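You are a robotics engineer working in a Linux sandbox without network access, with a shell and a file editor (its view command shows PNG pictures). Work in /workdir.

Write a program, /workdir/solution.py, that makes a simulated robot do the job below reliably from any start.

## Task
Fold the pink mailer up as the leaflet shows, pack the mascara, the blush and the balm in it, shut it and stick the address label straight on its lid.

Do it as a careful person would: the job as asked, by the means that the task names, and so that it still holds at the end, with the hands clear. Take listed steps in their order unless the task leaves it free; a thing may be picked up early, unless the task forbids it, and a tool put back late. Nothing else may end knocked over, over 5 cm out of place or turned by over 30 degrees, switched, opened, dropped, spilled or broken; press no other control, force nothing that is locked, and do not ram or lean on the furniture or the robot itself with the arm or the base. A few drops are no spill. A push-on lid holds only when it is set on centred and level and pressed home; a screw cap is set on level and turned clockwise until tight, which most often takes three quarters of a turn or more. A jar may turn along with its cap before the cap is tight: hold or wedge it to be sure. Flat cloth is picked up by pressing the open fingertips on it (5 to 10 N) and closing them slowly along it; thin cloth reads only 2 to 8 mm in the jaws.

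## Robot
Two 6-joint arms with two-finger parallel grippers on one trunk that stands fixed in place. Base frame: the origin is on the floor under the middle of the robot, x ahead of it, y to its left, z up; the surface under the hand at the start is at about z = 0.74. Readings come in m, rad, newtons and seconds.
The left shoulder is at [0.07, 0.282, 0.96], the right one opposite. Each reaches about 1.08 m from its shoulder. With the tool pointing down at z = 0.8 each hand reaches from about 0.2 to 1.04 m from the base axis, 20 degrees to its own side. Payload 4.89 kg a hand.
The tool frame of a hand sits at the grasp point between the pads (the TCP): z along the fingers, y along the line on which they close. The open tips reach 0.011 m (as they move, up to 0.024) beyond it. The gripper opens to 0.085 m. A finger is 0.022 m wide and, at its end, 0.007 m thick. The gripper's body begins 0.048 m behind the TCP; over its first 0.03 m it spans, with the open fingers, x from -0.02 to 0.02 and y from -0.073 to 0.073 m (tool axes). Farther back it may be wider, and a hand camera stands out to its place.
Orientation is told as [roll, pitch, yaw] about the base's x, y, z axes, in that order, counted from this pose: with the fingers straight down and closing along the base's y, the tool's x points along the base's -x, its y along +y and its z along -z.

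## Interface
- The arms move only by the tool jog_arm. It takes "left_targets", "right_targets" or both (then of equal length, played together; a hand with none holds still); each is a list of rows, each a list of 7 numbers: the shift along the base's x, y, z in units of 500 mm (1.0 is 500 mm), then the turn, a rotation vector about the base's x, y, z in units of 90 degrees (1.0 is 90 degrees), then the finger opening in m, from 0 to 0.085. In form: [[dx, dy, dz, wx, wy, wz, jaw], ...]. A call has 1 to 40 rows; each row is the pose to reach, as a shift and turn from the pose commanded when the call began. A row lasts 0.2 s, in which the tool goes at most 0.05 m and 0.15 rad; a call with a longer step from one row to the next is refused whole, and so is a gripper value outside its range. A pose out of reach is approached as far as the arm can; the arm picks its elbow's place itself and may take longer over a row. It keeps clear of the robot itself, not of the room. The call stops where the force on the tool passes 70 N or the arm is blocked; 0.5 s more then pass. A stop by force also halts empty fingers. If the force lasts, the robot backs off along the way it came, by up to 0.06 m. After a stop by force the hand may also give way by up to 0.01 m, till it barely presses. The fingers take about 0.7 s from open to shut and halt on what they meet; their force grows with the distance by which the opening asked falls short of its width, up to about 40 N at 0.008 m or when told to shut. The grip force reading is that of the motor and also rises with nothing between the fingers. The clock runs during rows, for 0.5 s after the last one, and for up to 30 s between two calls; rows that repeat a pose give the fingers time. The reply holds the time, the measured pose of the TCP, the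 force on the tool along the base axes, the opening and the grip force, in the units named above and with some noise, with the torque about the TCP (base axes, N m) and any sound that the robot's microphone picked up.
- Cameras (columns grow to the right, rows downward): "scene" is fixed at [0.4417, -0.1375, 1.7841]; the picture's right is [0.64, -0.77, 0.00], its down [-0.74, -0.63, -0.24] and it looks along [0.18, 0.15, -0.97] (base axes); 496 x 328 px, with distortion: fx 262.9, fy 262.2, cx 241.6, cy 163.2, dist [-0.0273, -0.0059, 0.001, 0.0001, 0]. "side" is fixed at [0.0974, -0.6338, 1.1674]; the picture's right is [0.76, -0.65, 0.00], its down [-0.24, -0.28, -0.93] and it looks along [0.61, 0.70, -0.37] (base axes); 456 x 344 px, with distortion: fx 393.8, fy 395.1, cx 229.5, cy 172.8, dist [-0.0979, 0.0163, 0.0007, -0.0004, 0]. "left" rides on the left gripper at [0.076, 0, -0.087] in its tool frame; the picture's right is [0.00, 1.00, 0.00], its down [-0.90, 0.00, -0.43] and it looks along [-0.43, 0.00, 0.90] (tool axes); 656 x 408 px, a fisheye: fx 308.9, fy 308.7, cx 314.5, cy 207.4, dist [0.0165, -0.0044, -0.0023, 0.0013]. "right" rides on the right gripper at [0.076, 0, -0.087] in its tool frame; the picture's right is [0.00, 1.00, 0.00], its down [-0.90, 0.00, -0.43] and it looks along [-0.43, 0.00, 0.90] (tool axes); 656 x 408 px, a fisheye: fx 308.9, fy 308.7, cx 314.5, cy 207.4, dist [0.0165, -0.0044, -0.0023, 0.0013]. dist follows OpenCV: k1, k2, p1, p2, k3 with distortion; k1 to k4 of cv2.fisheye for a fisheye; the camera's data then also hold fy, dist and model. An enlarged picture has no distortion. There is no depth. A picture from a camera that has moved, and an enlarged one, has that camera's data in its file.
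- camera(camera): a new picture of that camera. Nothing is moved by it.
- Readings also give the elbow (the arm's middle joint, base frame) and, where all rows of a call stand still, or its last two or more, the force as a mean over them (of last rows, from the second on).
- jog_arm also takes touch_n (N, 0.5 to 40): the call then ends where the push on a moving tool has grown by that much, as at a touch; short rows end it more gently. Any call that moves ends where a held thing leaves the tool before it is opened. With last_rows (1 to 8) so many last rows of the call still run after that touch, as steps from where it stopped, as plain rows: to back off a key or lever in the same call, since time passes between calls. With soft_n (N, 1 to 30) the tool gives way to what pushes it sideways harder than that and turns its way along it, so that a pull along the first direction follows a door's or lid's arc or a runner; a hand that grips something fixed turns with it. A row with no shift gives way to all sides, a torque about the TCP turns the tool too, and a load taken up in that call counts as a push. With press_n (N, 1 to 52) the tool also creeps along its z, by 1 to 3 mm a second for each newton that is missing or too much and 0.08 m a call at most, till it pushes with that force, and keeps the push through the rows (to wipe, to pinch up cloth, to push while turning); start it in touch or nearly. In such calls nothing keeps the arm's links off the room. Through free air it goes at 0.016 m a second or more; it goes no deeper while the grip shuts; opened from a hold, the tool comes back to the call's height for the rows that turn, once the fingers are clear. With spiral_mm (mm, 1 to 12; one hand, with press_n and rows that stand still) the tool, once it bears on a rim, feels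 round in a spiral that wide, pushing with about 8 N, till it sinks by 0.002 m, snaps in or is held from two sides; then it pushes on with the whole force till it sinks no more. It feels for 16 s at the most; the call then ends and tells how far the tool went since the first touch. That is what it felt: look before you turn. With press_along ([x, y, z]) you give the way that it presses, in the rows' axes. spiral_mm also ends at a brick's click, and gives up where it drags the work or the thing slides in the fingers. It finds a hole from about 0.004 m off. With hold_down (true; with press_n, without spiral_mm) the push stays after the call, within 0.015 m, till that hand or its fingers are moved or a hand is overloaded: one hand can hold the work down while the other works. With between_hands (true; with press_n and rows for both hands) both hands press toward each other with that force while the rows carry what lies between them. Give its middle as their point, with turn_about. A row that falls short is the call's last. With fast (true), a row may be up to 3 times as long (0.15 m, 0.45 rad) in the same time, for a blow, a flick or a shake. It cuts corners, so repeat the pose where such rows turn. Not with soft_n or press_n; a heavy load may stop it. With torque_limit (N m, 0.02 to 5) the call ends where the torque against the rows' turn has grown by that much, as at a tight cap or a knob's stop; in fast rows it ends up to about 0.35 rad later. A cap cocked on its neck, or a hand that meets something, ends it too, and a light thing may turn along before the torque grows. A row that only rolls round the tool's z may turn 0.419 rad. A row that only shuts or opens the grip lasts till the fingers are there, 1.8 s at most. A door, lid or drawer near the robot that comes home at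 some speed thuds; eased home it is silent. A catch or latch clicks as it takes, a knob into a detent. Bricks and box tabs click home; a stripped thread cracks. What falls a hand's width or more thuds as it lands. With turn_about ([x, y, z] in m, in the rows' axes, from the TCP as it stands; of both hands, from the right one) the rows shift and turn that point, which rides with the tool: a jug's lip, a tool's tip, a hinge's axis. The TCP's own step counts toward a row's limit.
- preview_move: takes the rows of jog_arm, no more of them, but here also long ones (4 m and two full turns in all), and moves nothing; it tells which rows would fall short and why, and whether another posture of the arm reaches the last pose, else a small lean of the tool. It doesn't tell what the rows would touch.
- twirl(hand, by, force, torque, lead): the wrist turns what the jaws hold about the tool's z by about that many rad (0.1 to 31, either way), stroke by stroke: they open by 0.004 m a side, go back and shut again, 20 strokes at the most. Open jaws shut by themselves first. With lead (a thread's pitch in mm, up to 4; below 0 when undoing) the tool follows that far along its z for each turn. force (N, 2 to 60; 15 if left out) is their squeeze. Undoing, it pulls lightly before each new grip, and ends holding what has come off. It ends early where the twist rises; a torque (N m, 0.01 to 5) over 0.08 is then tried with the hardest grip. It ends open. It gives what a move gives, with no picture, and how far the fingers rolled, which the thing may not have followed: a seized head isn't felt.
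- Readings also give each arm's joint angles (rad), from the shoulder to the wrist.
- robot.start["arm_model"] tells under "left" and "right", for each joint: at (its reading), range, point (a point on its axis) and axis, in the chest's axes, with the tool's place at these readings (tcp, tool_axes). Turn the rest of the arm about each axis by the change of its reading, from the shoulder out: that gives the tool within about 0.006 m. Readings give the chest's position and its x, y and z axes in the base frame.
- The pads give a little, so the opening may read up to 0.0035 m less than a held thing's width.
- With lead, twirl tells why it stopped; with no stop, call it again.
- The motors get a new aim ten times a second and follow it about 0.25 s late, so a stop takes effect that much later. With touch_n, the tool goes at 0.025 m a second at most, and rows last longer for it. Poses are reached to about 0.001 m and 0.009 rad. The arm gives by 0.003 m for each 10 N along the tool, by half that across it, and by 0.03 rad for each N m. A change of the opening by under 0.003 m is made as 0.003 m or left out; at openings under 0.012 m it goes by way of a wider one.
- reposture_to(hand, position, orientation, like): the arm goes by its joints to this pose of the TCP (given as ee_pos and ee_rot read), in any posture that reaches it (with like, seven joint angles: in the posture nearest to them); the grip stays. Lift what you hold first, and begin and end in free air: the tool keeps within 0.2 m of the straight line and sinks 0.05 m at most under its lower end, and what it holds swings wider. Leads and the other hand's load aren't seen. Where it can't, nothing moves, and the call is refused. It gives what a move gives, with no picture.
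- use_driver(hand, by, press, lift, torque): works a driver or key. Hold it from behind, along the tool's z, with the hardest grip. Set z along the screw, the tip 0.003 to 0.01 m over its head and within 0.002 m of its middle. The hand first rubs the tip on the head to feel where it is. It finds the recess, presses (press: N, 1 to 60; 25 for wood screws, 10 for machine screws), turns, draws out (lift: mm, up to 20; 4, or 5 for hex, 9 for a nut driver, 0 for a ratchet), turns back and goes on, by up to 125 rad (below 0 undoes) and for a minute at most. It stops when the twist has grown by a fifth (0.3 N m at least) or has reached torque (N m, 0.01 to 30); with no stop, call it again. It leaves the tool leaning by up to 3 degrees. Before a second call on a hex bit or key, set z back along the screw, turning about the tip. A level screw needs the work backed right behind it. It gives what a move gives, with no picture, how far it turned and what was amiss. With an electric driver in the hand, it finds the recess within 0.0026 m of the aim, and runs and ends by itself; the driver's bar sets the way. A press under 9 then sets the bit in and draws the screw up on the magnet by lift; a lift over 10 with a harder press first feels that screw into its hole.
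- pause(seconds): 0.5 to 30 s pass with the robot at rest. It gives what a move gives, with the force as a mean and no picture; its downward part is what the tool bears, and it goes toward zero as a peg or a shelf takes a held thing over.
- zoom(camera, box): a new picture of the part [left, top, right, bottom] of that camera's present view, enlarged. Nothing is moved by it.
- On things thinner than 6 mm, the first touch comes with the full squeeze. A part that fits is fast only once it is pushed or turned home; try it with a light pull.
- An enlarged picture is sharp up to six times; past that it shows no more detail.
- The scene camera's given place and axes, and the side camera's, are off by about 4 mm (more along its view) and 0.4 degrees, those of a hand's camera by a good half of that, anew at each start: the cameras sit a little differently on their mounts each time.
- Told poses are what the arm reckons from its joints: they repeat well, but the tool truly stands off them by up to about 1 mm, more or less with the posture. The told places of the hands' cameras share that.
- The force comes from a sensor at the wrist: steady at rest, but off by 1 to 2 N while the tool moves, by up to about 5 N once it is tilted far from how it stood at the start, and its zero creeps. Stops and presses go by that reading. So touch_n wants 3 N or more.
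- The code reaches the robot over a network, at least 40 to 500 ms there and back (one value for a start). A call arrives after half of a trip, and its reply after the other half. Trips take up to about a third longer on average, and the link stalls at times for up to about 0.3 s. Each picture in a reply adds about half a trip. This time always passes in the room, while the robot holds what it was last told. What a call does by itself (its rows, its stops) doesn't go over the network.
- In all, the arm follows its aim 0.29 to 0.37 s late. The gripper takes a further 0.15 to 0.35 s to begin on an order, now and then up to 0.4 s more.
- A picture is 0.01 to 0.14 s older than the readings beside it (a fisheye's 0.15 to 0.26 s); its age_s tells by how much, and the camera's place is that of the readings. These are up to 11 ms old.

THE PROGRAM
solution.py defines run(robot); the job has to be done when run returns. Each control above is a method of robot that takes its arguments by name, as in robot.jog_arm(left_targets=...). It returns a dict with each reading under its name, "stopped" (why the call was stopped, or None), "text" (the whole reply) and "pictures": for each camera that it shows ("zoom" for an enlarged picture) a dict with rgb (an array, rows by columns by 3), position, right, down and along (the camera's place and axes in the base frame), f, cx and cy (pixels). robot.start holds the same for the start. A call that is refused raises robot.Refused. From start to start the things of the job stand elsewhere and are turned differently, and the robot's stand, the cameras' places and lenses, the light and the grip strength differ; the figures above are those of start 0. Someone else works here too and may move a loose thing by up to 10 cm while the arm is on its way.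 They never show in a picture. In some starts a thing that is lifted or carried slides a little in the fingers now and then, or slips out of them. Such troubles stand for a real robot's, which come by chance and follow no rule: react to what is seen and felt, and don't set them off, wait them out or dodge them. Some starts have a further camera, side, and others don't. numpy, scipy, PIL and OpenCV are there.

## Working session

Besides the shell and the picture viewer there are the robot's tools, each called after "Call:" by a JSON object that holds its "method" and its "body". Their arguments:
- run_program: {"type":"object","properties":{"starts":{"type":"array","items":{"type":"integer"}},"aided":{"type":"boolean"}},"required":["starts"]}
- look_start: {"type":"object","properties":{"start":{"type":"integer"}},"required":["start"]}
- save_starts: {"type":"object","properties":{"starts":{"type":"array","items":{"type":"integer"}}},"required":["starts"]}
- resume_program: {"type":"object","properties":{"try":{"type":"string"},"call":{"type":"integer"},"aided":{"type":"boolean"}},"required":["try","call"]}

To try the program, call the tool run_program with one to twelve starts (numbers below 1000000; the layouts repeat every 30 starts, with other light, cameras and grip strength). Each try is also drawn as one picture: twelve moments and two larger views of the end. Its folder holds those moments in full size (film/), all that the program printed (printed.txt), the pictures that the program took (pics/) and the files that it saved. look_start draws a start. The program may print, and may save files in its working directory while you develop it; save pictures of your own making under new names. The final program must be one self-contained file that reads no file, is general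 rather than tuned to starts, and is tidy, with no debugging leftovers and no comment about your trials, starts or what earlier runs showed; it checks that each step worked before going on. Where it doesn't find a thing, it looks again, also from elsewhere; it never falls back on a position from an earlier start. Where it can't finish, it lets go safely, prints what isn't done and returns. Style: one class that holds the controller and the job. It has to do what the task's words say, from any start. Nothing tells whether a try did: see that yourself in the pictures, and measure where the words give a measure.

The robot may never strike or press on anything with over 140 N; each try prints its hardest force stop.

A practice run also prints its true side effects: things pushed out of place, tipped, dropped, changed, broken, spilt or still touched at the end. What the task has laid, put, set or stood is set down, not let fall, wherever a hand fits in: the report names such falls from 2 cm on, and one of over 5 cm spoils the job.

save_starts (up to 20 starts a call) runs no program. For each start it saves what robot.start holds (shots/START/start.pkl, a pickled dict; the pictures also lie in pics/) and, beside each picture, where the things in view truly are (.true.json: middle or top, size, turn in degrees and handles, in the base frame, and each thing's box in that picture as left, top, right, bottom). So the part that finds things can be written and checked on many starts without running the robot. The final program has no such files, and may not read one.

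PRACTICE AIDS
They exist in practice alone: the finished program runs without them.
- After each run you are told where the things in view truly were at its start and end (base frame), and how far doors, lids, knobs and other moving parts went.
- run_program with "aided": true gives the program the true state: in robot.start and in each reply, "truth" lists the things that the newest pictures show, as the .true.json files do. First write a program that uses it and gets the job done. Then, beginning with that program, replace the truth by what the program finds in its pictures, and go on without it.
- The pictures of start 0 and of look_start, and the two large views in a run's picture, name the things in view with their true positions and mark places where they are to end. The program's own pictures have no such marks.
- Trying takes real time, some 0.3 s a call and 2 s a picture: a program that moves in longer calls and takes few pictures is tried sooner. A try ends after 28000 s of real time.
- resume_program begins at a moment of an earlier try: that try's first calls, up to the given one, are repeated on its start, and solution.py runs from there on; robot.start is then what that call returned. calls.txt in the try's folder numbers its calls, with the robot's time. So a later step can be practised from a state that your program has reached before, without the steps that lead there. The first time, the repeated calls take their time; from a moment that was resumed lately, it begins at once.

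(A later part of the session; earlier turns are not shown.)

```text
truly, parts that move: pink mailer left lid wing turns from 90 (shut) to 0 (open) degrees: 0 at the start, 0 to 100.8 on the way, 89 at the end; pink mailer tuck flap turns from 90 (shut) to 0 (open) degrees: -0 at the start, -0 to 126.5 on the way, 88.1 at the end; pink mailer lid turns from 90 (shut) to 0 (open) degrees: -0 at the start, -50.2 to 91.5 on the way, 91.5 at the end; pink mailer right front ear turns from 90 (shut) to 0 (open) degrees: -0 at the start, -0.7 to 138.8 on the way, 89.5 at the end; pink mailer right wall top turns from 90 (shut) to 0 (open) degrees: 0 at the start, -0.1 to 99.6 on the way, 88.8 at the end; pink mailer right outer wall turns from 90 (shut) to 0 (open) degrees: 0 at the start, 0 to 90.4 on the way, 89.6 at the end; pink mailer right inner wall turns from 90 (shut) to 0 (open) degrees: 0 at the start, 0 to 109.7 on the way, 90.6 at the end; pink mailer left back ear turns from 90 (shut) to 0 (open) degrees: 0 at the start, -0.8 to 139 on the way, 89.5 at the end

start 1203: the program ran to its end; ended at 840 s after 382 calls; force stops 0; side effects: none; picture: runs/084_start1203/film.png
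truly, at the start (base frame, m): pink mailer middle [0.634, 0.009, 0.741], turned 116.0 degrees; mascara middle [0.621, 0.385, 0.749], turned 121.0 degrees; pink mailer inside top [0.63, 0.007, 0.743], turned 116.0 degrees; blush middle [0.484, 0.336, 0.748], turned -98.0 degrees; balm middle [0.516, -0.283, 0.748], turned -41.0 degrees; address label middle [0.807, -0.313, 0.815], turned -108.0 degrees; pink mailer right inner wall middle [0.545, 0.193, 0.741], turned to 0.0 degrees (shut 90.0, open 0.0); pink mailer right wall top middle [0.56, 0.162, 0.741], turned to 0.0 degrees (shut 90.0, open 0.0); pink mailer right outer wall middle [0.575, 0.13, 0.741], turned to 0.0 degrees (shut 90.0, open 0.0); pink mailer left back ear middle [0.606, -0.146, 0.741], turned to 0.0 degrees (shut 90.0, open 0.0); pink mailer left lid wing middle [0.516, -0.175, 0.741], turned to 0.0 degrees (shut 90.0, open 0.0); pink mailer right back ear middle [0.496, 0.084, 0.741], turned to 0.0 degrees (shut 90.0, open 0.0); pink mailer right front ear middle [0.661, 0.163, 0.741], turned to -0.0 degrees (shut 90.0, open 0.0); pink mailer left wall top middle [0.707, -0.145, 0.741], turned to 0.0 degrees (shut 90.0, open 0.0); pink mailer left outer wall middle [0.692, -0.113, 0.741], turned to 0.0 degrees (shut 90.0, open 0.0); pink mailer left inner wall middle [0.722, -0.176, 0.741], turned to 0.0 degrees (shut 90.0, open 0.0)
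truly, at the end (base frame, m): pink mailer middle [0.635, 0.015, 0.741], turned -90.0 degrees; mascara middle [0.636, 0.072, 0.752], turned -180.0 degrees; pink mailer inside top [0.639, 0.015, 0.743], turned -90.0 degrees; blush middle [0.642, 0.014, 0.751], turned -180.0 degrees; balm middle [0.616, -0.042, 0.751], turned -43.0 degrees; address label middle [0.638, 0.015, 0.804], turned -90.0 degrees; pink mailer right wall top middle [0.635, -0.086, 0.805], turned to 89.4 degrees (shut 90.0, open 0.0); pink mailer left wall top middle [0.635, 0.115, 0.805], turned to 85.2 degrees (shut 90.0, open 0.0); pink mailer right lid wing middle [0.636, -0.078, 0.779], turned to 89.0 degrees (shut 90.0, open 0.0); pink mailer right outer wall middle [0.635, -0.089, 0.773], turned to 89.6 degrees (shut 90.0, open 0.0); pink mailer right inner wall middle [0.635, -0.082, 0.774], turned to 89.9 degrees (shut 90.0, open 0.0); pink mailer left outer wall middle [0.635, 0.118, 0.773], turned to 89.6 degrees (shut 90.0, open 0.0); pink mailer right back ear middle [0.669, -0.086, 0.771], turned to 89.5 degrees (shut 90.0, open 0.0); pink mailer right front ear middle [0.601, -0.086, 0.772], turned to 89.5 degrees (shut 90.0, open 0.0); pink mailer left lid wing middle [0.636, 0.107, 0.779], turned to 89.0 degrees (shut 90.0, open 0.0); pink mailer left inner wall middle [0.635, 0.111, 0.774], turned to 94.1 degrees (shut 90.0, open 0.0)
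truly, parts that move: pink mailer right inner wall turns from 90 (shut) to 0 (open) degrees: 0 at the start, 0 to 108.9 on the way, 89.9 at the end; pink mailer right wall top turns from 90 (shut) to 0 (open) degrees: 0 at the start, -0.1 to 99.4 on the way, 89.4 at the end; pink mailer right outer wall turns from 90 (shut) to 0 (open) degrees: 0 at the start, 0 to 90.4 on the way, 89.6 at the end; pink mailer left back ear turns from 90 (shut) to 0 (open) degrees: 0 at the start, -1 to 139.7 on the way, 89.6 at the end; pink mailer left lid wing turns from 90 (shut) to 0 (open) degrees: 0 at the start, 0 to 100 on the way, 89 at the end; pink mailer right back ear turns from 90 (shut) to 0 (open) degrees: 0 at the start, -1.1 to 136.5 on the way, 89.5 at the end; pink mailer right front ear turns from 90 (shut) to 0 (open) degrees: -0 at the start, -1.1 to 136.6 on the way, 89.5 at the end; pink mailer left wall top turns from 90 (shut) to 0 (open) degrees: 0 at the start, -0.1 to 88.3 on the way, 85.2 at the end

start 1204: the program ran to its end; ended at 883 s after 368 calls; force stops 0; side effects: none; picture: runs/084_start1204/film.png
truly, at the start (base frame, m): pink mailer middle [0.557, 0.112, 0.741], turned -124.0 degrees; mascara middle [0.798, 0.38, 0.749], turned -70.0 degrees; pink mailer inside top [0.561, 0.11, 0.743], turned -124.0 degrees; blush middle [0.799, 0.233, 0.748], turned -106.0 degrees; balm middle [0.489, -0.364, 0.748], turned -41.0 degrees; address label middle [0.711, -0.356, 0.815], turned -73.0 degrees; pink mailer left front ear middle [0.553, 0.269, 0.741], turned to -0.0 degrees (shut 90.0, open 0.0); label feeder middle [0.745, -0.345, 0.777], turned -73.0 degrees; pink mailer left outer wall middle [0.633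, 0.224, 0.741], turned to 0.0 degrees (shut 90.0, open 0.0); pink mailer left wall top middle [0.652, 0.252, 0.741], turned to 0.0 degrees (shut 90.0, open 0.0); pink mailer front wall middle [0.481, 0.164, 0.741], turned to 0.0 degrees (shut 90.0, open 0.0); pink mailer left inner wall middle [0.672, 0.281, 0.741], turned to 0.0 degrees (shut 90.0, open 0.0); pink mailer right lid wing middle [0.646, -0.088, 0.741], turned to 0.0 degrees (shut 90.0, open 0.0); pink mailer left back ear middle [0.705, 0.166, 0.741], turned to 0.0 degrees (shut 90.0, open 0.0); pink mailer right back ear middle [0.562, -0.045, 0.741], turned to 0.0 degrees (shut 90.0, open 0.0); pink mailer back wall middle [0.635, 0.06, 0.741], turned to -0.0 degrees (shut 90.0, open 0.0)
truly, at the end (base frame, m): pink mailer middle [0.637, 0.017, 0.741], turned -90.0 degrees; mascara middle [0.641, 0.076, 0.752], turned 0.0 degrees; pink mailer inside top [0.641, 0.017, 0.743], turned -90.0 degrees; blush middle [0.645, 0.019, 0.751], turned 179.0 degrees; balm middle [0.619, -0.039, 0.751], turned -43.0 degrees; address label middle [0.639, 0.016, 0.804], turned -90.0 degrees; pink mailer right wall top middle [0.637, -0.083, 0.805], turned to 89.0 degrees (shut 90.0, open 0.0); pink mailer left wall top middle [0.637, 0.117, 0.805], turned to 86.2 degrees (shut 90.0, open 0.0); pink mailer right outer wall middle [0.637, -0.086, 0.773], turned to 89.6 degrees (shut 90.0, open 0.0); pink mailer right lid wing middle [0.638, -0.075, 0.779], turned to 89.0 degrees (shut 90.0, open 0.0); pink mailer right inner wall middle [0.637, -0.079, 0.774], turned to 90.4 degrees (shut 90.0, open 0.0); pink mailer left outer wall middle [0.637, 0.121, 0.773], turned to 89.6 degrees (shut 90.0, open 0.0); pink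 mailer left lid wing middle [0.638, 0.109, 0.779], turned to 89.0 degrees (shut 90.0, open 0.0); pink mailer right front ear middle [0.603, -0.083, 0.772], turned to 89.5 degrees (shut 90.0, open 0.0); pink mailer right back ear middle [0.671, -0.083, 0.771], turned to 89.5 degrees (shut 90.0, open 0.0); pink mailer left inner wall middle [0.637, 0.113, 0.774], turned to 93.2 degrees (shut 90.0, open 0.0)
truly, parts that move: pink mailer left front ear turns from 90 (shut) to 0 (open) degrees: -0 at the start, -1.1 to 140.5 on the way, 89.5 at the end; pink mailer left outer wall turns from 90 (shut) to 0 (open) degrees: 0 at the start, 0 to 101.5 on the way, 89.6 at the end; pink mailer left wall top turns from 90 (shut) to 0 (open) degrees: 0 at the start, -0.1 to 98.5 on the way, 86.2 at the end; pink mailer front wall turns from 90 (shut) to 0 (open) degrees: 0 at the start, 0 to 134.7 on the way, 89.3 at the end; pink mailer left inner wall turns from 90 (shut) to 0 (open) degrees: 0 at the start, 0 to 110.8 on the way, 93.2 at the end; pink mailer right lid wing turns from 90 (shut) to 0 (open) degrees: 0 at the start, -0.7 to 99.3 on the way, 89 at the end; pink mailer left back ear turns from 90 (shut) to 0 (open) degrees: 0 at the start, -0.8 to 138.5 on the way, 89.6 at the end; pink mailer right back ear turns from 90 (shut) to 0 (open) degrees: 0 at the start, -0.9 to 137.4 on the way, 89.5 at the end
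Could not pack the mascara: the mascara is not in the fingers

start 1205: the program ran to its end; ended at 826 s after 372 calls; force stops 0; side effects: none; picture: runs/084_start1205/film.png
truly, at the start (base frame, m): pink mailer middle [0.664, 0.093, 0.741], turned 65.0 degrees; mascara middle [0.514, 0.38, 0.749], turned -153.0 degrees; pink mailer inside top [0.66, 0.095, 0.743], turned 65.0 degrees; blush middle [0.653, 0.372, 0.748], turned -147.0 degrees; balm middle [0.458, -0.151, 0.748], turned -155.0 degrees; address label middle [0.681, -0.284, 0.815], turned -86.0 degrees; pink mailer left inner wall middle [0.577, -0.091, 0.741], turned to 0.0 degrees (shut 90.0, open 0.0); pink mailer left wall top middle [0.592, -0.06, 0.741], turned to 0.0 degrees (shut 90.0, open 0.0); pink mailer left outer wall middle [0.606, -0.029, 0.741], turned to 0.0 degrees (shut 90.0, open 0.0); label feeder middle [0.716, -0.281, 0.777], turned -86.0 degrees; pink mailer left back ear middle [0.527, 0.017, 0.741], turned to 0.0 degrees (shut 90.0, open 0.0); pink mailer left front ear middle [0.693, -0.061, 0.741], turned to -0.0 degrees (shut 90.0, open 0.0); pink mailer right lid wing middle [0.545, 0.277, 0.741], turned to 0.0 degrees (shut 90.0, open 0.0); pink mailer lid middle [0.497, 0.172, 0.741], turned to -0.0 degrees (shut 90.0, open 0.0); pink mailer tuck flap middle [0.418, 0.209, 0.741], turned to -0.0 degrees (shut 90.0, open 0.0); pink mailer right back ear middle [0.635, 0.248, 0.741], turned to 0.0 degrees (shut 90.0, open 0.0)
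truly, at the end (base frame, m): pink mailer middle [0.634, 0.025, 0.741], turned -90.0 degrees; mascara middle [0.637, 0.084, 0.752], turned 180.0 degrees; pink mailer inside top [0.638, 0.025, 0.743], turned -90.0 degrees; blush middle [0.641, 0.031, 0.751], turned 177.0 degrees; balm middle [0.617, -0.033, 0.751], turned -153.0 degrees; address label middle [0.636, 0.025, 0.804], turned -90.0 degrees; pink mailer right wall top middle [0.634, -0.076, 0.804], turned to 90.5 degrees (shut 90.0, open 0.0); pink mailer left wall top middle [0.635, 0.125, 0.805], turned to 88.2 degrees (shut 90.0, open 0.0); label feeder middle [0.716, -0.281, 0.777], turned -86.0 degrees; pink mailer right lid wing middle [0.634, -0.068, 0.779], turned to 89.0 degrees (shut 90.0, open 0.0); pink mailer right outer wall middle [0.634, -0.079, 0.773], turned to 89.6 degrees (shut 90.0, open 0.0); pink mailer right inner wall middle [0.634, -0.072, 0.773], turned to 88.9 degrees (shut 90.0, open 0.0); pink mailer right back ear middle [0.667, -0.076, 0.771], turned to 89.5 degrees (shut 90.0, open 0.0); pink mailer right front ear middle [0.599, -0.075, 0.772], turned to 89.5 degrees (shut 90.0, open 0.0); pink mailer left outer wall middle [0.635, 0.128, 0.773], turned to 89.6 degrees (shut 90.0, open 0.0); pink mailer left lid wing middle [0.635, 0.117, 0.779], turned to 89.0 degrees (shut 90.0, open 0.0)
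truly, parts that move: pink mailer left inner wall turns from 90 (shut) to 0 (open) degrees: 0 at the start, 0 to 100.9 on the way, 91.1 at the end; pink mailer left wall top turns from 90 (shut) to 0 (open) degrees: 0 at the start, -0.1 to 98.1 on the way, 88.2 at the end; pink mailer left outer wall turns from 90 (shut) to 0 (open) degrees: 0 at the start, 0 to 102.3 on the way, 89.6 at the end; pink mailer left back ear turns from 90 (shut) to 0 (open) degrees: 0 at the start, -0.8 to 140.3 on the way, 89.5 at the end; pink mailer left front ear turns from 90 (shut) to 0 (open) degrees: -0 at the start, -1.1 to 141.4 on the way, 89.5 at the end; pink mailer right lid wing turns from 90 (shut) to 0 (open) degrees: 0 at the start, -0.7 to 99.5 on the way, 89 at the end; pink mailer lid turns from 90 (shut) to 0 (open) degrees: -0 at the start, -50.7 to 91.5 on the way, 91.5 at the end; pink mailer tuck flap turns from 90 (shut) to 0 (open) degrees: -0 at the start, -0 to 126.6 on the way, 88.1 at the end

start 1206: the program ran to its end; ended at 868 s after 332 calls; force stops 0; side effects: none; picture: runs/084_start1206/film.png
truly, at the start (base frame, m): pink mailer middle [0.673, 0.083, 0.741], turned -108.0 degrees; mascara middle [0.878, 0.266, 0.749], turned 55.0 degrees; pink mailer inside top [0.676, 0.082, 0.743], turned -108.0 degrees; blush middle [0.586, 0.351, 0.748], turned -16.0 degrees; balm middle [0.716, -0.193, 0.748], turned 128.0 degrees; address label middle [0.684, -0.326, 0.815], turned -91.0 degrees; pink mailer right inner wall middle [0.608, -0.11, 0.741], turned to 0.0 degrees (shut 90.0, open 0.0); pink mailer left front ear middle [0.626, 0.233, 0.741], turned to -0.0 degrees (shut 90.0, open 0.0); pink mailer right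 wall top middle [0.619, -0.078, 0.741], turned to 0.0 degrees (shut 90.0, open 0.0); pink mailer left inner wall middle [0.737, 0.277, 0.741], turned to 0.0 degrees (shut 90.0, open 0.0); pink mailer left wall top middle [0.726, 0.244, 0.741], turned to 0.0 degrees (shut 90.0, open 0.0); pink mailer right outer wall middle [0.63, -0.045, 0.741], turned to 0.0 degrees (shut 90.0, open 0.0); pink mailer right front ear middle [0.545, -0.009, 0.741], turned to -0.0 degrees (shut 90.0, open 0.0); pink mailer left outer wall middle [0.715, 0.211, 0.741], turned to 0.0 degrees (shut 90.0, open 0.0); label feeder middle [0.719, -0.327, 0.777], turned -91.0 degrees; pink mailer right back ear middle [0.719, -0.067, 0.741], turned to 0.0 degrees (shut 90.0, open 0.0)
truly, at the end (base frame, m): pink mailer middle [0.638, 0.026, 0.741], turned -90.0 degrees; mascara middle [0.64, 0.085, 0.752], turned 0.0 degrees; pink mailer inside top [0.642, 0.025, 0.743], turned -90.0 degrees; blush middle [0.644, 0.025, 0.751], turned -1.0 degrees; balm middle [0.62, -0.035, 0.751], turned 91.0 degrees; address label middle [0.641, 0.025, 0.804], turned -91.0 degrees; pink mailer right wall top middle [0.637, -0.075, 0.805], turned to 87.4 degrees (shut 90.0, open 0.0); pink mailer left wall top middle [0.638, 0.126, 0.805], turned to 85.4 degrees (shut 90.0, open 0.0); pink mailer right outer wall middle [0.637, -0.078, 0.773], turned to 89.6 degrees (shut 90.0, open 0.0); pink mailer right lid wing middle [0.638, -0.067, 0.779], turned to 89.0 degrees (shut 90.0, open 0.0); label feeder middle [0.719, -0.327, 0.777], turned -91.0 degrees; pink mailer right inner wall middle [0.637, -0.071, 0.774], turned to 92.0 degrees (shut 90.0, open 0.0); pink mailer left outer wall middle [0.638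, 0.129, 0.773], turned to 89.6 degrees (shut 90.0, open 0.0); pink mailer left lid wing middle [0.639, 0.118, 0.779], turned to 89.0 degrees (shut 90.0, open 0.0); pink mailer right front ear middle [0.603, -0.074, 0.772], turned to 89.5 degrees (shut 90.0, open 0.0); pink mailer right back ear middle [0.671, -0.075, 0.771], turned to 89.5 degrees (shut 90.0, open 0.0)
truly, parts that move: pink mailer right inner wall turns from 90 (shut) to 0 (open) degrees: 0 at the start, 0 to 108.9 on the way, 92 at the end; pink mailer left front ear turns from 90 (shut) to 0 (open) degrees: -0 at the start, -0.5 to 142.1 on the way, 89.5 at the end; pink mailer right wall top turns from 90 (shut) to 0 (open) degrees: 0 at the start, 0 to 99.6 on the way, 87.4 at the end; pink mailer left inner wall turns from 90 (shut) to 0 (open) degrees: 0 at the start, 0 to 110.4 on the way, 93.9 at the end; pink mailer left wall top turns from 90 (shut) to 0 (open) degrees: 0 at the start, 0 to 91.8 on the way, 85.4 at the end; pink mailer right outer wall turns from 90 (shut) to 0 (open) degrees: 0 at the start, 0 to 90.4 on the way, 89.6 at the end; pink mailer right front ear turns from 90 (shut) to 0 (open) degrees: -0 at the start, -0.5 to 137.9 on the way, 89.5 at the end; pink mailer left outer wall turns from 90 (shut) to 0 (open) degrees: 0 at the start, 0 to 101.7 on the way, 89.6 at the end

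start 1207: the program ran to its end; ended at 753 s after 340 calls; force stops 0; side effects: none; picture: runs/084_start1207/film.png
truly, at the start (base frame, m): pink mailer middle [0.605, 0.098, 0.741], turned -76.0 degrees; mascara middle [0.707, 0.441, 0.749], turned 147.0 degrees; pink mailer inside top [0.609, 0.099, 0.743], turned -76.0 degrees; blush middle [0.591, 0.453, 0.748], turned 127.0 degrees; balm middle [0.851, -0.101, 0.748], turned -100.0 degrees; address label middle [0.653, -0.345, 0.815], turned -76.0 degrees; pink mailer right front ear middle [0.548, -0.048, 0.741], turned to -0.0 degrees (shut 90.0, open 0.0); pink mailer right wall top middle [0.647, -0.066, 0.741], turned to 0.0 degrees (shut 90.0, open 0.0); pink mailer right inner wall middle [0.656, -0.1, 0.741], turned to 0.0 degrees (shut 90.0, open 0.0); pink mailer right outer wall middle [0.639, -0.033, 0.741], turned to 0.0 degrees (shut 90.0, open 0.0); pink mailer front wall middle [0.516, 0.075, 0.741], turned to 0.0 degrees (shut 90.0, open 0.0); pink mailer right back ear middle [0.726, -0.003, 0.741], turned to 0.0 degrees (shut 90.0, open 0.0); pink mailer left inner wall middle [0.555, 0.296, 0.741], turned to 0.0 degrees (shut 90.0, open 0.0); pink mailer left wall top middle [0.564, 0.263, 0.741], turned to 0.0 degrees (shut 90.0, open 0.0); pink mailer left outer wall middle [0.572, 0.229, 0.741], turned to 0.0 degrees (shut 90.0, open 0.0); pink mailer left back ear middle [0.663, 0.244, 0.741], turned to 0.0 degrees (shut 90.0, open 0.0)
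truly, at the end (base frame, m): pink mailer middle [0.638, 0.016, 0.741], turned -90.0 degrees; mascara middle [0.64, 0.073, 0.752], turned -179.0 degrees; pink mailer inside top [0.642, 0.016, 0.743], turned -90.0 degrees; blush middle [0.644, 0.015, 0.751], turned 179.0 degrees; balm middle [0.62, -0.042, 0.751], turned -124.0 degrees; address label middle [0.641, 0.016, 0.804], turned -90.0 degrees; pink mailer right wall top middle [0.638, -0.084, 0.805], turned to 89.8 degrees (shut 90.0, open 0.0); pink mailer left wall top middle [0.637, 0.116, 0.805], turned to 86.4 degrees (shut 90.0, open 0.0); label feeder middle [0.686, -0.336, 0.777], turned -76.0 degrees; pink mailer right outer wall middle [0.638, -0.088, 0.773], turned to 89.6 degrees (shut 90.0, open 0.0); pink mailer right lid wing middle [0.639, -0.076, 0.779], turned to 89.0 degrees (shut 90.0, open 0.0); pink mailer right inner wall middle [0.638, -0.08, 0.774], turned to 89.5 degrees (shut 90.0, open 0.0); pink mailer left outer wall middle [0.637, 0.119, 0.773], turned to 89.6 degrees (shut 90.0, open 0.0); pink mailer left lid wing middle [0.638, 0.108, 0.779], turned to 89.0 degrees (shut 90.0, open 0.0); pink mailer right front ear middle [0.603, -0.084, 0.772], turned to 89.5 degrees (shut 90.0, open 0.0); pink mailer right back ear middle [0.671, -0.084, 0.771], turned to 89.5 degrees (shut 90.0, open 0.0)
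truly, parts that move: pink mailer right front ear turns from 90 (shut) to 0 (open) degrees: -0 at the start, -0.7 to 136.3 on the way, 89.5 at the end; pink mailer right wall top turns from 90 (shut) to 0 (open) degrees: 0 at the start, -0.1 to 99.6 on the way, 89.8 at the end; pink mailer right inner wall turns from 90 (shut) to 0 (open) degrees: 0 at the start, 0 to 108.4 on the way, 89.5 at the end; pink mailer right outer wall turns from 90 (shut) to 0 (open) degrees: 0 at the start, 0 to 90.4 on the way, 89.6 at the end; pink mailer front wall turns from 90 (shut) to 0 (open) degrees: 0 at the start, 0 to 134.5 on the way, 89.3 at the end; pink mailer right back ear turns from 90 (shut) to 0 (open) degrees: 0 at the start, -0.9 to 138.2 on the way, 89.5 at the end; pink mailer left inner wall turns from 90 (shut) to 0 (open) degrees: 0 at the start, 0 to 109.6 on the way, 93 at the end; pink mailer left wall top turns from 90 (shut) to 0 (open) degrees: 0 at the start, -0.2 to 91.4 on the way, 86.4 at the end

start 1208: the program ran to its end; ended at 949 s after 378 calls; force stops 0; side effects: none; picture: runs/084_start1208/film.png
truly, at the start (base frame, m): pink mailer middle [0.785, 0.0, 0.741], turned 154.0 degrees; mascara middle [0.761, 0.313, 0.749], turned -66.0 degrees; pink mailer inside top [0.783, -0.004, 0.743], turned 154.0 degrees; blush middle [0.564, 0.341, 0.748], turned -134.0 degrees; balm middle [0.664, -0.39, 0.748], turned 146.0 degrees; address label middle [0.743, -0.375, 0.815], turned -86.0 degrees; label feeder middle [0.778, -0.373, 0.777], turned -86.0 degrees; pink mailer tuck flap middle [0.665, -0.245, 0.741], turned to -0.0 degrees (shut 90.0, open 0.0); pink mailer lid middle [0.704, -0.166, 0.741], turned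 to -0.0 degrees (shut 90.0, open 0.0); pink mailer left lid wing middle [0.807, -0.218, 0.741], turned to 0.0 degrees (shut 90.0, open 0.0); pink mailer right lid wing middle [0.6, -0.116, 0.741], turned to 0.0 degrees (shut 90.0, open 0.0); pink mailer back wall middle [0.744, -0.084, 0.741], turned to -0.0 degrees (shut 90.0, open 0.0); pink mailer left back ear middle [0.859, -0.139, 0.741], turned to 0.0 degrees (shut 90.0, open 0.0); pink mailer right front ear middle [0.711, 0.138, 0.741], turned to -0.0 degrees (shut 90.0, open 0.0); pink mailer right inner wall middle [0.602, 0.09, 0.741], turned to 0.0 degrees (shut 90.0, open 0.0); pink mailer right back ear middle [0.63, -0.026, 0.741], turned to 0.0 degrees (shut 90.0, open 0.0)
truly, at the end (base frame, m): pink mailer middle [0.639, 0.015, 0.741], turned -90.0 degrees; mascara middle [0.64, 0.074, 0.752], turned 0.0 degrees; pink mailer inside top [0.643, 0.015, 0.743], turned -90.0 degrees; blush middle [0.643, 0.015, 0.751], turned -179.0 degrees; balm middle [0.619, -0.042, 0.751], turned 136.0 degrees; address label middle [0.641, 0.014, 0.804], turned -90.0 degrees; pink mailer right wall top middle [0.639, -0.085, 0.805], turned to 87.0 degrees (shut 90.0, open 0.0); pink mailer left wall top middle [0.639, 0.115, 0.805], turned to 87.0 degrees (shut 90.0, open 0.0); pink mailer right lid wing middle [0.64, -0.078, 0.779], turned to 89.0 degrees (shut 90.0, open 0.0); pink mailer right outer wall middle [0.639, -0.089, 0.773], turned to 89.6 degrees (shut 90.0, open 0.0); pink mailer right inner wall middle [0.639, -0.082, 0.774], turned to 92.4 degrees (shut 90.0, open 0.0); pink mailer left outer wall middle [0.639, 0.118, 0.773], turned to 89.6 degrees (shut 90.0, open 0.0); pink mailer right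 front ear middle [0.605, -0.085, 0.772], turned to 89.5 degrees (shut 90.0, open 0.0); pink mailer right back ear middle [0.673, -0.085, 0.771], turned to 89.5 degrees (shut 90.0, open 0.0); pink mailer left lid wing middle [0.64, 0.107, 0.779], turned to 89.0 degrees (shut 90.0, open 0.0); pink mailer left inner wall middle [0.639, 0.111, 0.774], turned to 92.4 degrees (shut 90.0, open 0.0)
truly, parts that move: pink mailer tuck flap turns from 90 (shut) to 0 (open) degrees: -0 at the start, -0.3 to 127.8 on the way, 88.1 at the end; pink mailer lid turns from 90 (shut) to 0 (open) degrees: -0 at the start, -50.9 to 91.5 on the way, 91.5 at the end; pink mailer left lid wing turns from 90 (shut) to 0 (open) degrees: 0 at the start, 0 to 99.7 on the way, 89 at the end; pink mailer right lid wing turns from 90 (shut) to 0 (open) degrees: 0 at the start, -0.3 to 99.7 on the way, 89 at the end; pink mailer back wall turns from 90 (shut) to 0 (open) degrees: -0 at the start, -0.4 to 91.2 on the way, 90.7 at the end; pink mailer left back ear turns from 90 (shut) to 0 (open) degrees: 0 at the start, -0.8 to 138.1 on the way, 89.5 at the end; pink mailer right front ear turns from 90 (shut) to 0 (open) degrees: -0 at the start, -0.1 to 137.6 on the way, 89.5 at the end; pink mailer right inner wall turns from 90 (shut) to 0 (open) degrees: 0 at the start, 0 to 109.5 on the way, 92.4 at the end
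Could not make room for the mailer: stopped in row 4 (right hand): the held thing left the tool; the commanded pose is now the measured one

start 1209: the program ran to its end; ended at 795 s after 347 calls; force stops 0; side effects: none; picture: runs/084_start1209/film.png
truly, at the start (base frame, m): pink mailer middle [0.518, 0.046, 0.741], turned -108.0 degrees; mascara middle [0.715, 0.202, 0.749], turned 91.0 degrees; pink mailer inside top [0.522, 0.044, 0.743], turned -108.0 degrees; blush middle [0.643, 0.374, 0.748], turned 132.0 degrees; balm middle [0.565, -0.385, 0.748], turned 175.0 degrees; address label middle [0.766, -0.331, 0.815], turned -99.0 degrees; label feeder middle [0.801, -0.337, 0.777], turned -99.0 degrees; pink mailer left front ear middle [0.472, 0.195, 0.741], turned to -0.0 degrees (shut 90.0, open 0.0); pink mailer right lid wing middle [0.658, -0.123, 0.741], turned to 0.0 degrees (shut 90.0, open 0.0); pink mailer left wall top middle [0.572, 0.207, 0.741], turned to 0.0 degrees (shut 90.0, open 0.0); pink mailer left inner wall middle [0.583, 0.239, 0.741], turned to 0.0 degrees (shut 90.0, open 0.0); pink mailer left outer wall middle [0.561, 0.174, 0.741], turned to 0.0 degrees (shut 90.0, open 0.0); pink mailer right back ear middle [0.565, -0.104, 0.741], turned to 0.0 degrees (shut 90.0, open 0.0); pink mailer left back ear middle [0.646, 0.137, 0.741], turned to 0.0 degrees (shut 90.0, open 0.0); pink mailer front wall middle [0.43, 0.075, 0.741], turned to 0.0 degrees (shut 90.0, open 0.0); pink mailer right inner wall middle [0.454, -0.148, 0.741], turned to 0.0 degrees (shut 90.0, open 0.0)
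truly, at the end (base frame, m): pink mailer middle [0.639, 0.015, 0.741], turned -90.0 degrees; mascara middle [0.641, 0.075, 0.752], turned -180.0 degrees; pink mailer inside top [0.643, 0.015, 0.743], turned -90.0 degrees; blush middle [0.647, 0.015, 0.751], turned -180.0 degrees; balm middle [0.622, -0.046, 0.751], turned 175.0 degrees; address label middle [0.643, 0.015, 0.804], turned -90.0 degrees; pink mailer right wall top middle [0.639, -0.085, 0.805], turned to 89.3 degrees (shut 90.0, open 0.0); pink mailer left wall top middle [0.639, 0.116, 0.805], turned to 88.7 degrees (shut 90.0, open 0.0); pink mailer right lid wing middle [0.64, -0.077, 0.779], turned to 89.0 degrees (shut 90.0, open 0.0); pink mailer right outer wall middle [0.639, -0.088, 0.773], turned to 89.6 degrees (shut 90.0, open 0.0); pink mailer right inner wall middle [0.639, -0.081, 0.774], turned to 90.0 degrees (shut 90.0, open 0.0); pink mailer right front ear middle [0.605, -0.085, 0.772], turned to 89.5 degrees (shut 90.0, open 0.0); pink mailer left outer wall middle [0.639, 0.119, 0.773], turned to 89.6 degrees (shut 90.0, open 0.0); pink mailer right back ear middle [0.673, -0.085, 0.771], turned to 89.5 degrees (shut 90.0, open 0.0); pink mailer left lid wing middle [0.64, 0.108, 0.779], turned to 89.0 degrees (shut 90.0, open 0.0); pink mailer left inner wall middle [0.639, 0.112, 0.774], turned to 90.6 degrees (shut 90.0, open 0.0)
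truly, parts that move: pink mailer left front ear turns from 90 (shut) to 0 (open) degrees: -0 at the start, -1.4 to 142 on the way, 89.5 at the end; pink mailer right lid wing turns from 90 (shut) to 0 (open) degrees: 0 at the start, -0.3 to 99 on the way, 89 at the end; pink mailer left wall top turns from 90 (shut) to 0 (open) degrees: 0 at the start, -0.1 to 99 on the way, 88.7 at the end; pink mailer left inner wall turns from 90 (shut) to 0 (open) degrees: 0 at the start, 0 to 108.3 on the way, 90.6 at the end; pink mailer left outer wall turns from 90 (shut) to 0 (open) degrees: 0 at the start, 0 to 102.1 on the way, 89.6 at the end; pink mailer right back ear turns from 90 (shut) to 0 (open) degrees: 0 at the start, -0.9 to 137 on the way, 89.5 at the end; pink mailer left back ear turns from 90 (shut) to 0 (open) degrees: 0 at the start, -0.8 to 139.1 on the way, 89.5 at the end; pink mailer front wall turns from 90 (shut) to 0 (open) degrees: 0 at the start, 0 to 134.9 on the way, 89.3 at the end

start 1210: the program ran to its end; ended at 947 s after 370 calls; force stops 0; side effects: none; picture: runs/084_start1210/film.png
truly, at the start (base frame, m): pink mailer middle [0.586, 0.014, 0.741], turned -116.0 degrees; mascara middle [0.818, 0.243, 0.749], turned -50.0 degrees; pink mailer inside top [0.59, 0.012, 0.743], turned -116.0 degrees; blush middle [0.672, 0.367, 0.748], turned 123.0 degrees; balm middle [0.546, -0.381, 0.748], turned -7.0 degrees; address label middle [0.67, -0.381, 0.815], turned -101.0 degrees; label feeder middle [0.704, -0.388, 0.777], turned -101.0 degrees; pink mailer left front ear middle [0.558, 0.169, 0.741], turned to -0.0 degrees (shut 90.0, open 0.0); pink mailer left wall top middle [0.659, 0.167, 0.741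], turned to 0.0 degrees (shut 90.0, open 0.0); pink mailer left outer wall middle [0.644, 0.136, 0.741], turned to 0.0 degrees (shut 90.0, open 0.0); pink mailer left inner wall middle [0.674, 0.198, 0.741], turned to 0.0 degrees (shut 90.0, open 0.0); pink mailer right back ear middle [0.614, -0.14, 0.741], turned to 0.0 degrees (shut 90.0, open 0.0); pink mailer right lid wing middle [0.704, -0.17, 0.741], turned to 0.0 degrees (shut 90.0, open 0.0); pink mailer right inner wall middle [0.498, -0.17, 0.741], turned to 0.0 degrees (shut 90.0, open 0.0); pink mailer right wall top middle [0.513, -0.139, 0.741], turned to 0.0 degrees (shut 90.0, open 0.0); pink mailer left back ear middle [0.724, 0.09, 0.741], turned to 0.0 degrees (shut 90.0, open 0.0)
truly, at the end (base frame, m): pink mailer middle [0.638, 0.02, 0.741], turned -91.0 degrees; mascara middle [0.643, 0.08, 0.752], turned 0.0 degrees; pink mailer inside top [0.642, 0.02, 0.743], turned -91.0 degrees; blush middle [0.646, 0.023, 0.751], turned 179.0 degrees; balm middle [0.621, -0.035, 0.751], turned 6.0 degrees; address label middle [0.64, 0.019, 0.804], turned -91.0 degrees; pink mailer left wall top middle [0.639, 0.12, 0.805], turned to 88.8 degrees (shut 90.0, open 0.0); pink mailer right wall top middle [0.637, -0.08, 0.805], turned to 88.6 degrees (shut 90.0, open 0.0); pink mailer left outer wall middle [0.639, 0.123, 0.773], turned to 89.6 degrees (shut 90.0, open 0.0); pink mailer left lid wing middle [0.64, 0.112, 0.779], turned to 89.0 degrees (shut 90.0, open 0.0); pink mailer right outer wall middle [0.637, -0.084, 0.773], turned to 89.6 degrees (shut 90.0, open 0.0); pink mailer right lid wing middle [0.638, -0.073, 0.779], turned to 89.0 degrees (shut 90.0, open 0.0); pink mailer left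 inner wall middle [0.639, 0.116, 0.774], turned to 90.6 degrees (shut 90.0, open 0.0); pink mailer right inner wall middle [0.637, -0.077, 0.774], turned to 90.8 degrees (shut 90.0, open 0.0); pink mailer left front ear middle [0.605, 0.12, 0.772], turned to 89.5 degrees (shut 90.0, open 0.0); pink mailer left back ear middle [0.673, 0.12, 0.771], turned to 89.5 degrees (shut 90.0, open 0.0)
truly, parts that move: pink mailer left front ear turns from 90 (shut) to 0 (open) degrees: -0 at the start, -0.9 to 141.2 on the way, 89.5 at the end; pink mailer left wall top turns from 90 (shut) to 0 (open) degrees: 0 at the start, -0.1 to 98.1 on the way, 88.8 at the end; pink mailer left outer wall turns from 90 (shut) to 0 (open) degrees: 0 at the start, 0 to 101.6 on the way, 89.6 at the end; pink mailer left inner wall turns from 90 (shut) to 0 (open) degrees: 0 at the start, 0 to 100.2 on the way, 90.6 at the end; pink mailer right back ear turns from 90 (shut) to 0 (open) degrees: 0 at the start, -1 to 137.9 on the way, 89.5 at the end; pink mailer right lid wing turns from 90 (shut) to 0 (open) degrees: 0 at the start, -0.1 to 98.7 on the way, 89 at the end; pink mailer right inner wall turns from 90 (shut) to 0 (open) degrees: 0 at the start, 0 to 109.1 on the way, 90.8 at the end; pink mailer right wall top turns from 90 (shut) to 0 (open) degrees: 0 at the start, -0.1 to 99.7 on the way, 88.6 at the end
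Could not pack the mascara: the mascara is not in the fingers

start 1211: the program ran to its end; ended at 829 s after 354 calls; force stops 0; side effects: none; picture: runs/084_start1211/film.png
truly, at the start (base frame, m): pink mailer middle [0.783, 0.073, 0.741], turned 68.0 degrees; mascara middle [0.744, 0.316, 0.749], turned 164.0 degrees; pink mailer inside top [0.779, 0.075, 0.743], turned 68.0 degrees; blush middle [0.738, 0.401, 0.748], turned 85.0 degrees; balm middle [0.734, -0.305, 0.748], turned 56.0 degrees; address label middle [0.863, -0.256, 0.815], turned -74.0 degrees; pink mailer right lid wing middle [0.655, 0.25, 0.741], turned to 0.0 degrees (shut 90.0, open 0.0); pink mailer left inner wall middle [0.706, -0.116, 0.741], turned to 0.0 degrees (shut 90.0, open 0.0); pink mailer right back ear middle [0.746, 0.226, 0.741], turned to 0.0 degrees (shut 90.0, open 0.0); pink mailer left wall top middle [0.719, -0.084, 0.741], turned to 0.0 degrees (shut 90.0, open 0.0); pink mailer lid middle [0.612, 0.143, 0.741], turned to -0.0 degrees (shut 90.0, open 0.0); pink mailer tuck flap middle [0.531, 0.176, 0.741], turned to -0.0 degrees (shut 90.0, open 0.0); pink mailer back wall middle [0.697, 0.108, 0.741], turned to -0.0 degrees (shut 90.0, open 0.0); pink mailer left outer wall middle [0.732, -0.052, 0.741], turned to 0.0 degrees (shut 90.0, open 0.0); label feeder middle [0.896, -0.247, 0.777], turned -74.0 degrees; pink mailer right outer wall middle [0.834, 0.198, 0.741], turned to 0.0 degrees (shut 90.0, open 0.0)
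truly, at the end (base frame, m): pink mailer middle [0.637, 0.02, 0.741], turned -90.0 degrees; mascara middle [0.639, 0.08, 0.752], turned -179.0 degrees; pink mailer inside top [0.641, 0.02, 0.743], turned -90.0 degrees; blush middle [0.645, 0.026, 0.751], turned -4.0 degrees; balm middle [0.616, -0.036, 0.751], turned 42.0 degrees; address label middle [0.639, 0.02, 0.804], turned -90.0 degrees; pink mailer left wall top middle [0.637, 0.121, 0.805], turned to 85.5 degrees (shut 90.0, open 0.0); pink mailer right wall top middle [0.637, -0.08, 0.805], turned to 88.0 degrees (shut 90.0, open 0.0); pink mailer left outer wall middle [0.637, 0.124, 0.773], turned to 89.6 degrees (shut 90.0, open 0.0); pink mailer right outer wall middle [0.637, -0.083, 0.773], turned to 89.6 degrees (shut 90.0, open 0.0); pink mailer left lid wing middle [0.637, 0.113, 0.779], turned to 89.0 degrees (shut 90.0, open 0.0); pink mailer right lid wing middle [0.637, -0.072, 0.779], turned to 89.0 degrees (shut 90.0, open 0.0); pink mailer left inner wall middle [0.637, 0.117, 0.774], turned to 93.8 degrees (shut 90.0, open 0.0); pink mailer right inner wall middle [0.637, -0.076, 0.774], turned to 91.3 degrees (shut 90.0, open 0.0); pink mailer left front ear middle [0.602, 0.12, 0.772], turned to 89.5 degrees (shut 90.0, open 0.0); pink mailer right front ear middle [0.602, -0.08, 0.772], turned to 89.5 degrees (shut 90.0, open 0.0)
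truly, parts that move: pink mailer right lid wing turns from 90 (shut) to 0 (open) degrees: 0 at the start, -0.3 to 98.9 on the way, 89 at the end; pink mailer left inner wall turns from 90 (shut) to 0 (open) degrees: 0 at the start, 0 to 110.6 on the way, 93.8 at the end; pink mailer right back ear turns from 90 (shut) to 0 (open) degrees: 0 at the start, -0.9 to 134.3 on the way, 89.5 at the end; pink mailer left wall top turns from 90 (shut) to 0 (open) degrees: 0 at the start, 0 to 93.5 on the way, 85.5 at the end; pink mailer lid turns from 90 (shut) to 0 (open) degrees: -0 at the start, -49.5 to 91.5 on the way, 91.5 at the end; pink mailer tuck flap turns from 90 (shut) to 0 (open) degrees: -0 at the start, -0 to 126 on the way, 88.1 at the end; pink mailer back wall turns from 90 (shut) to 0 (open) degrees: -0 at the start, -0.5 to 91.2 on the way, 90.7 at the end; pink mailer left outer wall turns from 90 (shut) to 0 (open) degrees: 0 at the start, 0 to 101.8 on the way, 89.6 at the end
```

```bash
cd /workdir && cmp solution.py tmp/solution_084.py && echo same && ls runs | tail -15 && ls runs/084_start1200 && cat tmp/m.py
```

```text
same
083_start94
083_start96
083_start97
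084_start1200
084_start1201
084_start1202
084_start1203
084_start1204
084_start1205
084_start1206
084_start1207
084_start1208
084_start1209
084_start1210
084_start1211
calls.txt
film
film.png
pics
printed.txt
solution.py
import sys,glob,cv2,numpy as np,os
# usage: m.py [run|last] pattern cols size
run=sys.argv[1]
if run=='last': run=sorted(glob.glob('runs/*'),key=lambda p:int(os.path.basename(p).split('_')[0]))[-1]
else: run=glob.glob(f'runs/{int(run):03d}_*')[0]
f=[]
for pat in sys.argv[2].split(','): f+=glob.glob(f'{run}/{pat}')
f=sorted(x for x in f if '/000_' not in x)
cols=int(sys.argv[3]); w=int(sys.argv[4])
if len(sys.argv)>5: f=eval('f['+sys.argv[5]+']')
ims=[]
for x in f:
    im=cv2.imread(x); k=w/im.shape[1]; im=cv2.resize(im,None,fx=k,fy=k,interpolation=cv2.INTER_AREA)[:,:w]
    if im.mean()<110: im=cv2.convertScaleAbs(im,alpha=min(1.8,115/im.mean()))
    cv2.putText(im,os.path.basename(x)[:-4],(4,16),0,.5,(0,255,255),1); ims.append(im)
h=max(i.shape[0] for i in ims)
ims=[cv2.copyMakeBorder(i,0,h-i.shape[0],0,w-i.shape[1],0) for i in ims]
while len(ims)%cols: ims.append(np.zeros_like(ims[0]))
cv2.imwrite('tmp/a.png',np.vstack([np.hstack(ims[i:i+cols]) for i in range(0,len(ims),cols)]))
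print(run,len(f))
```

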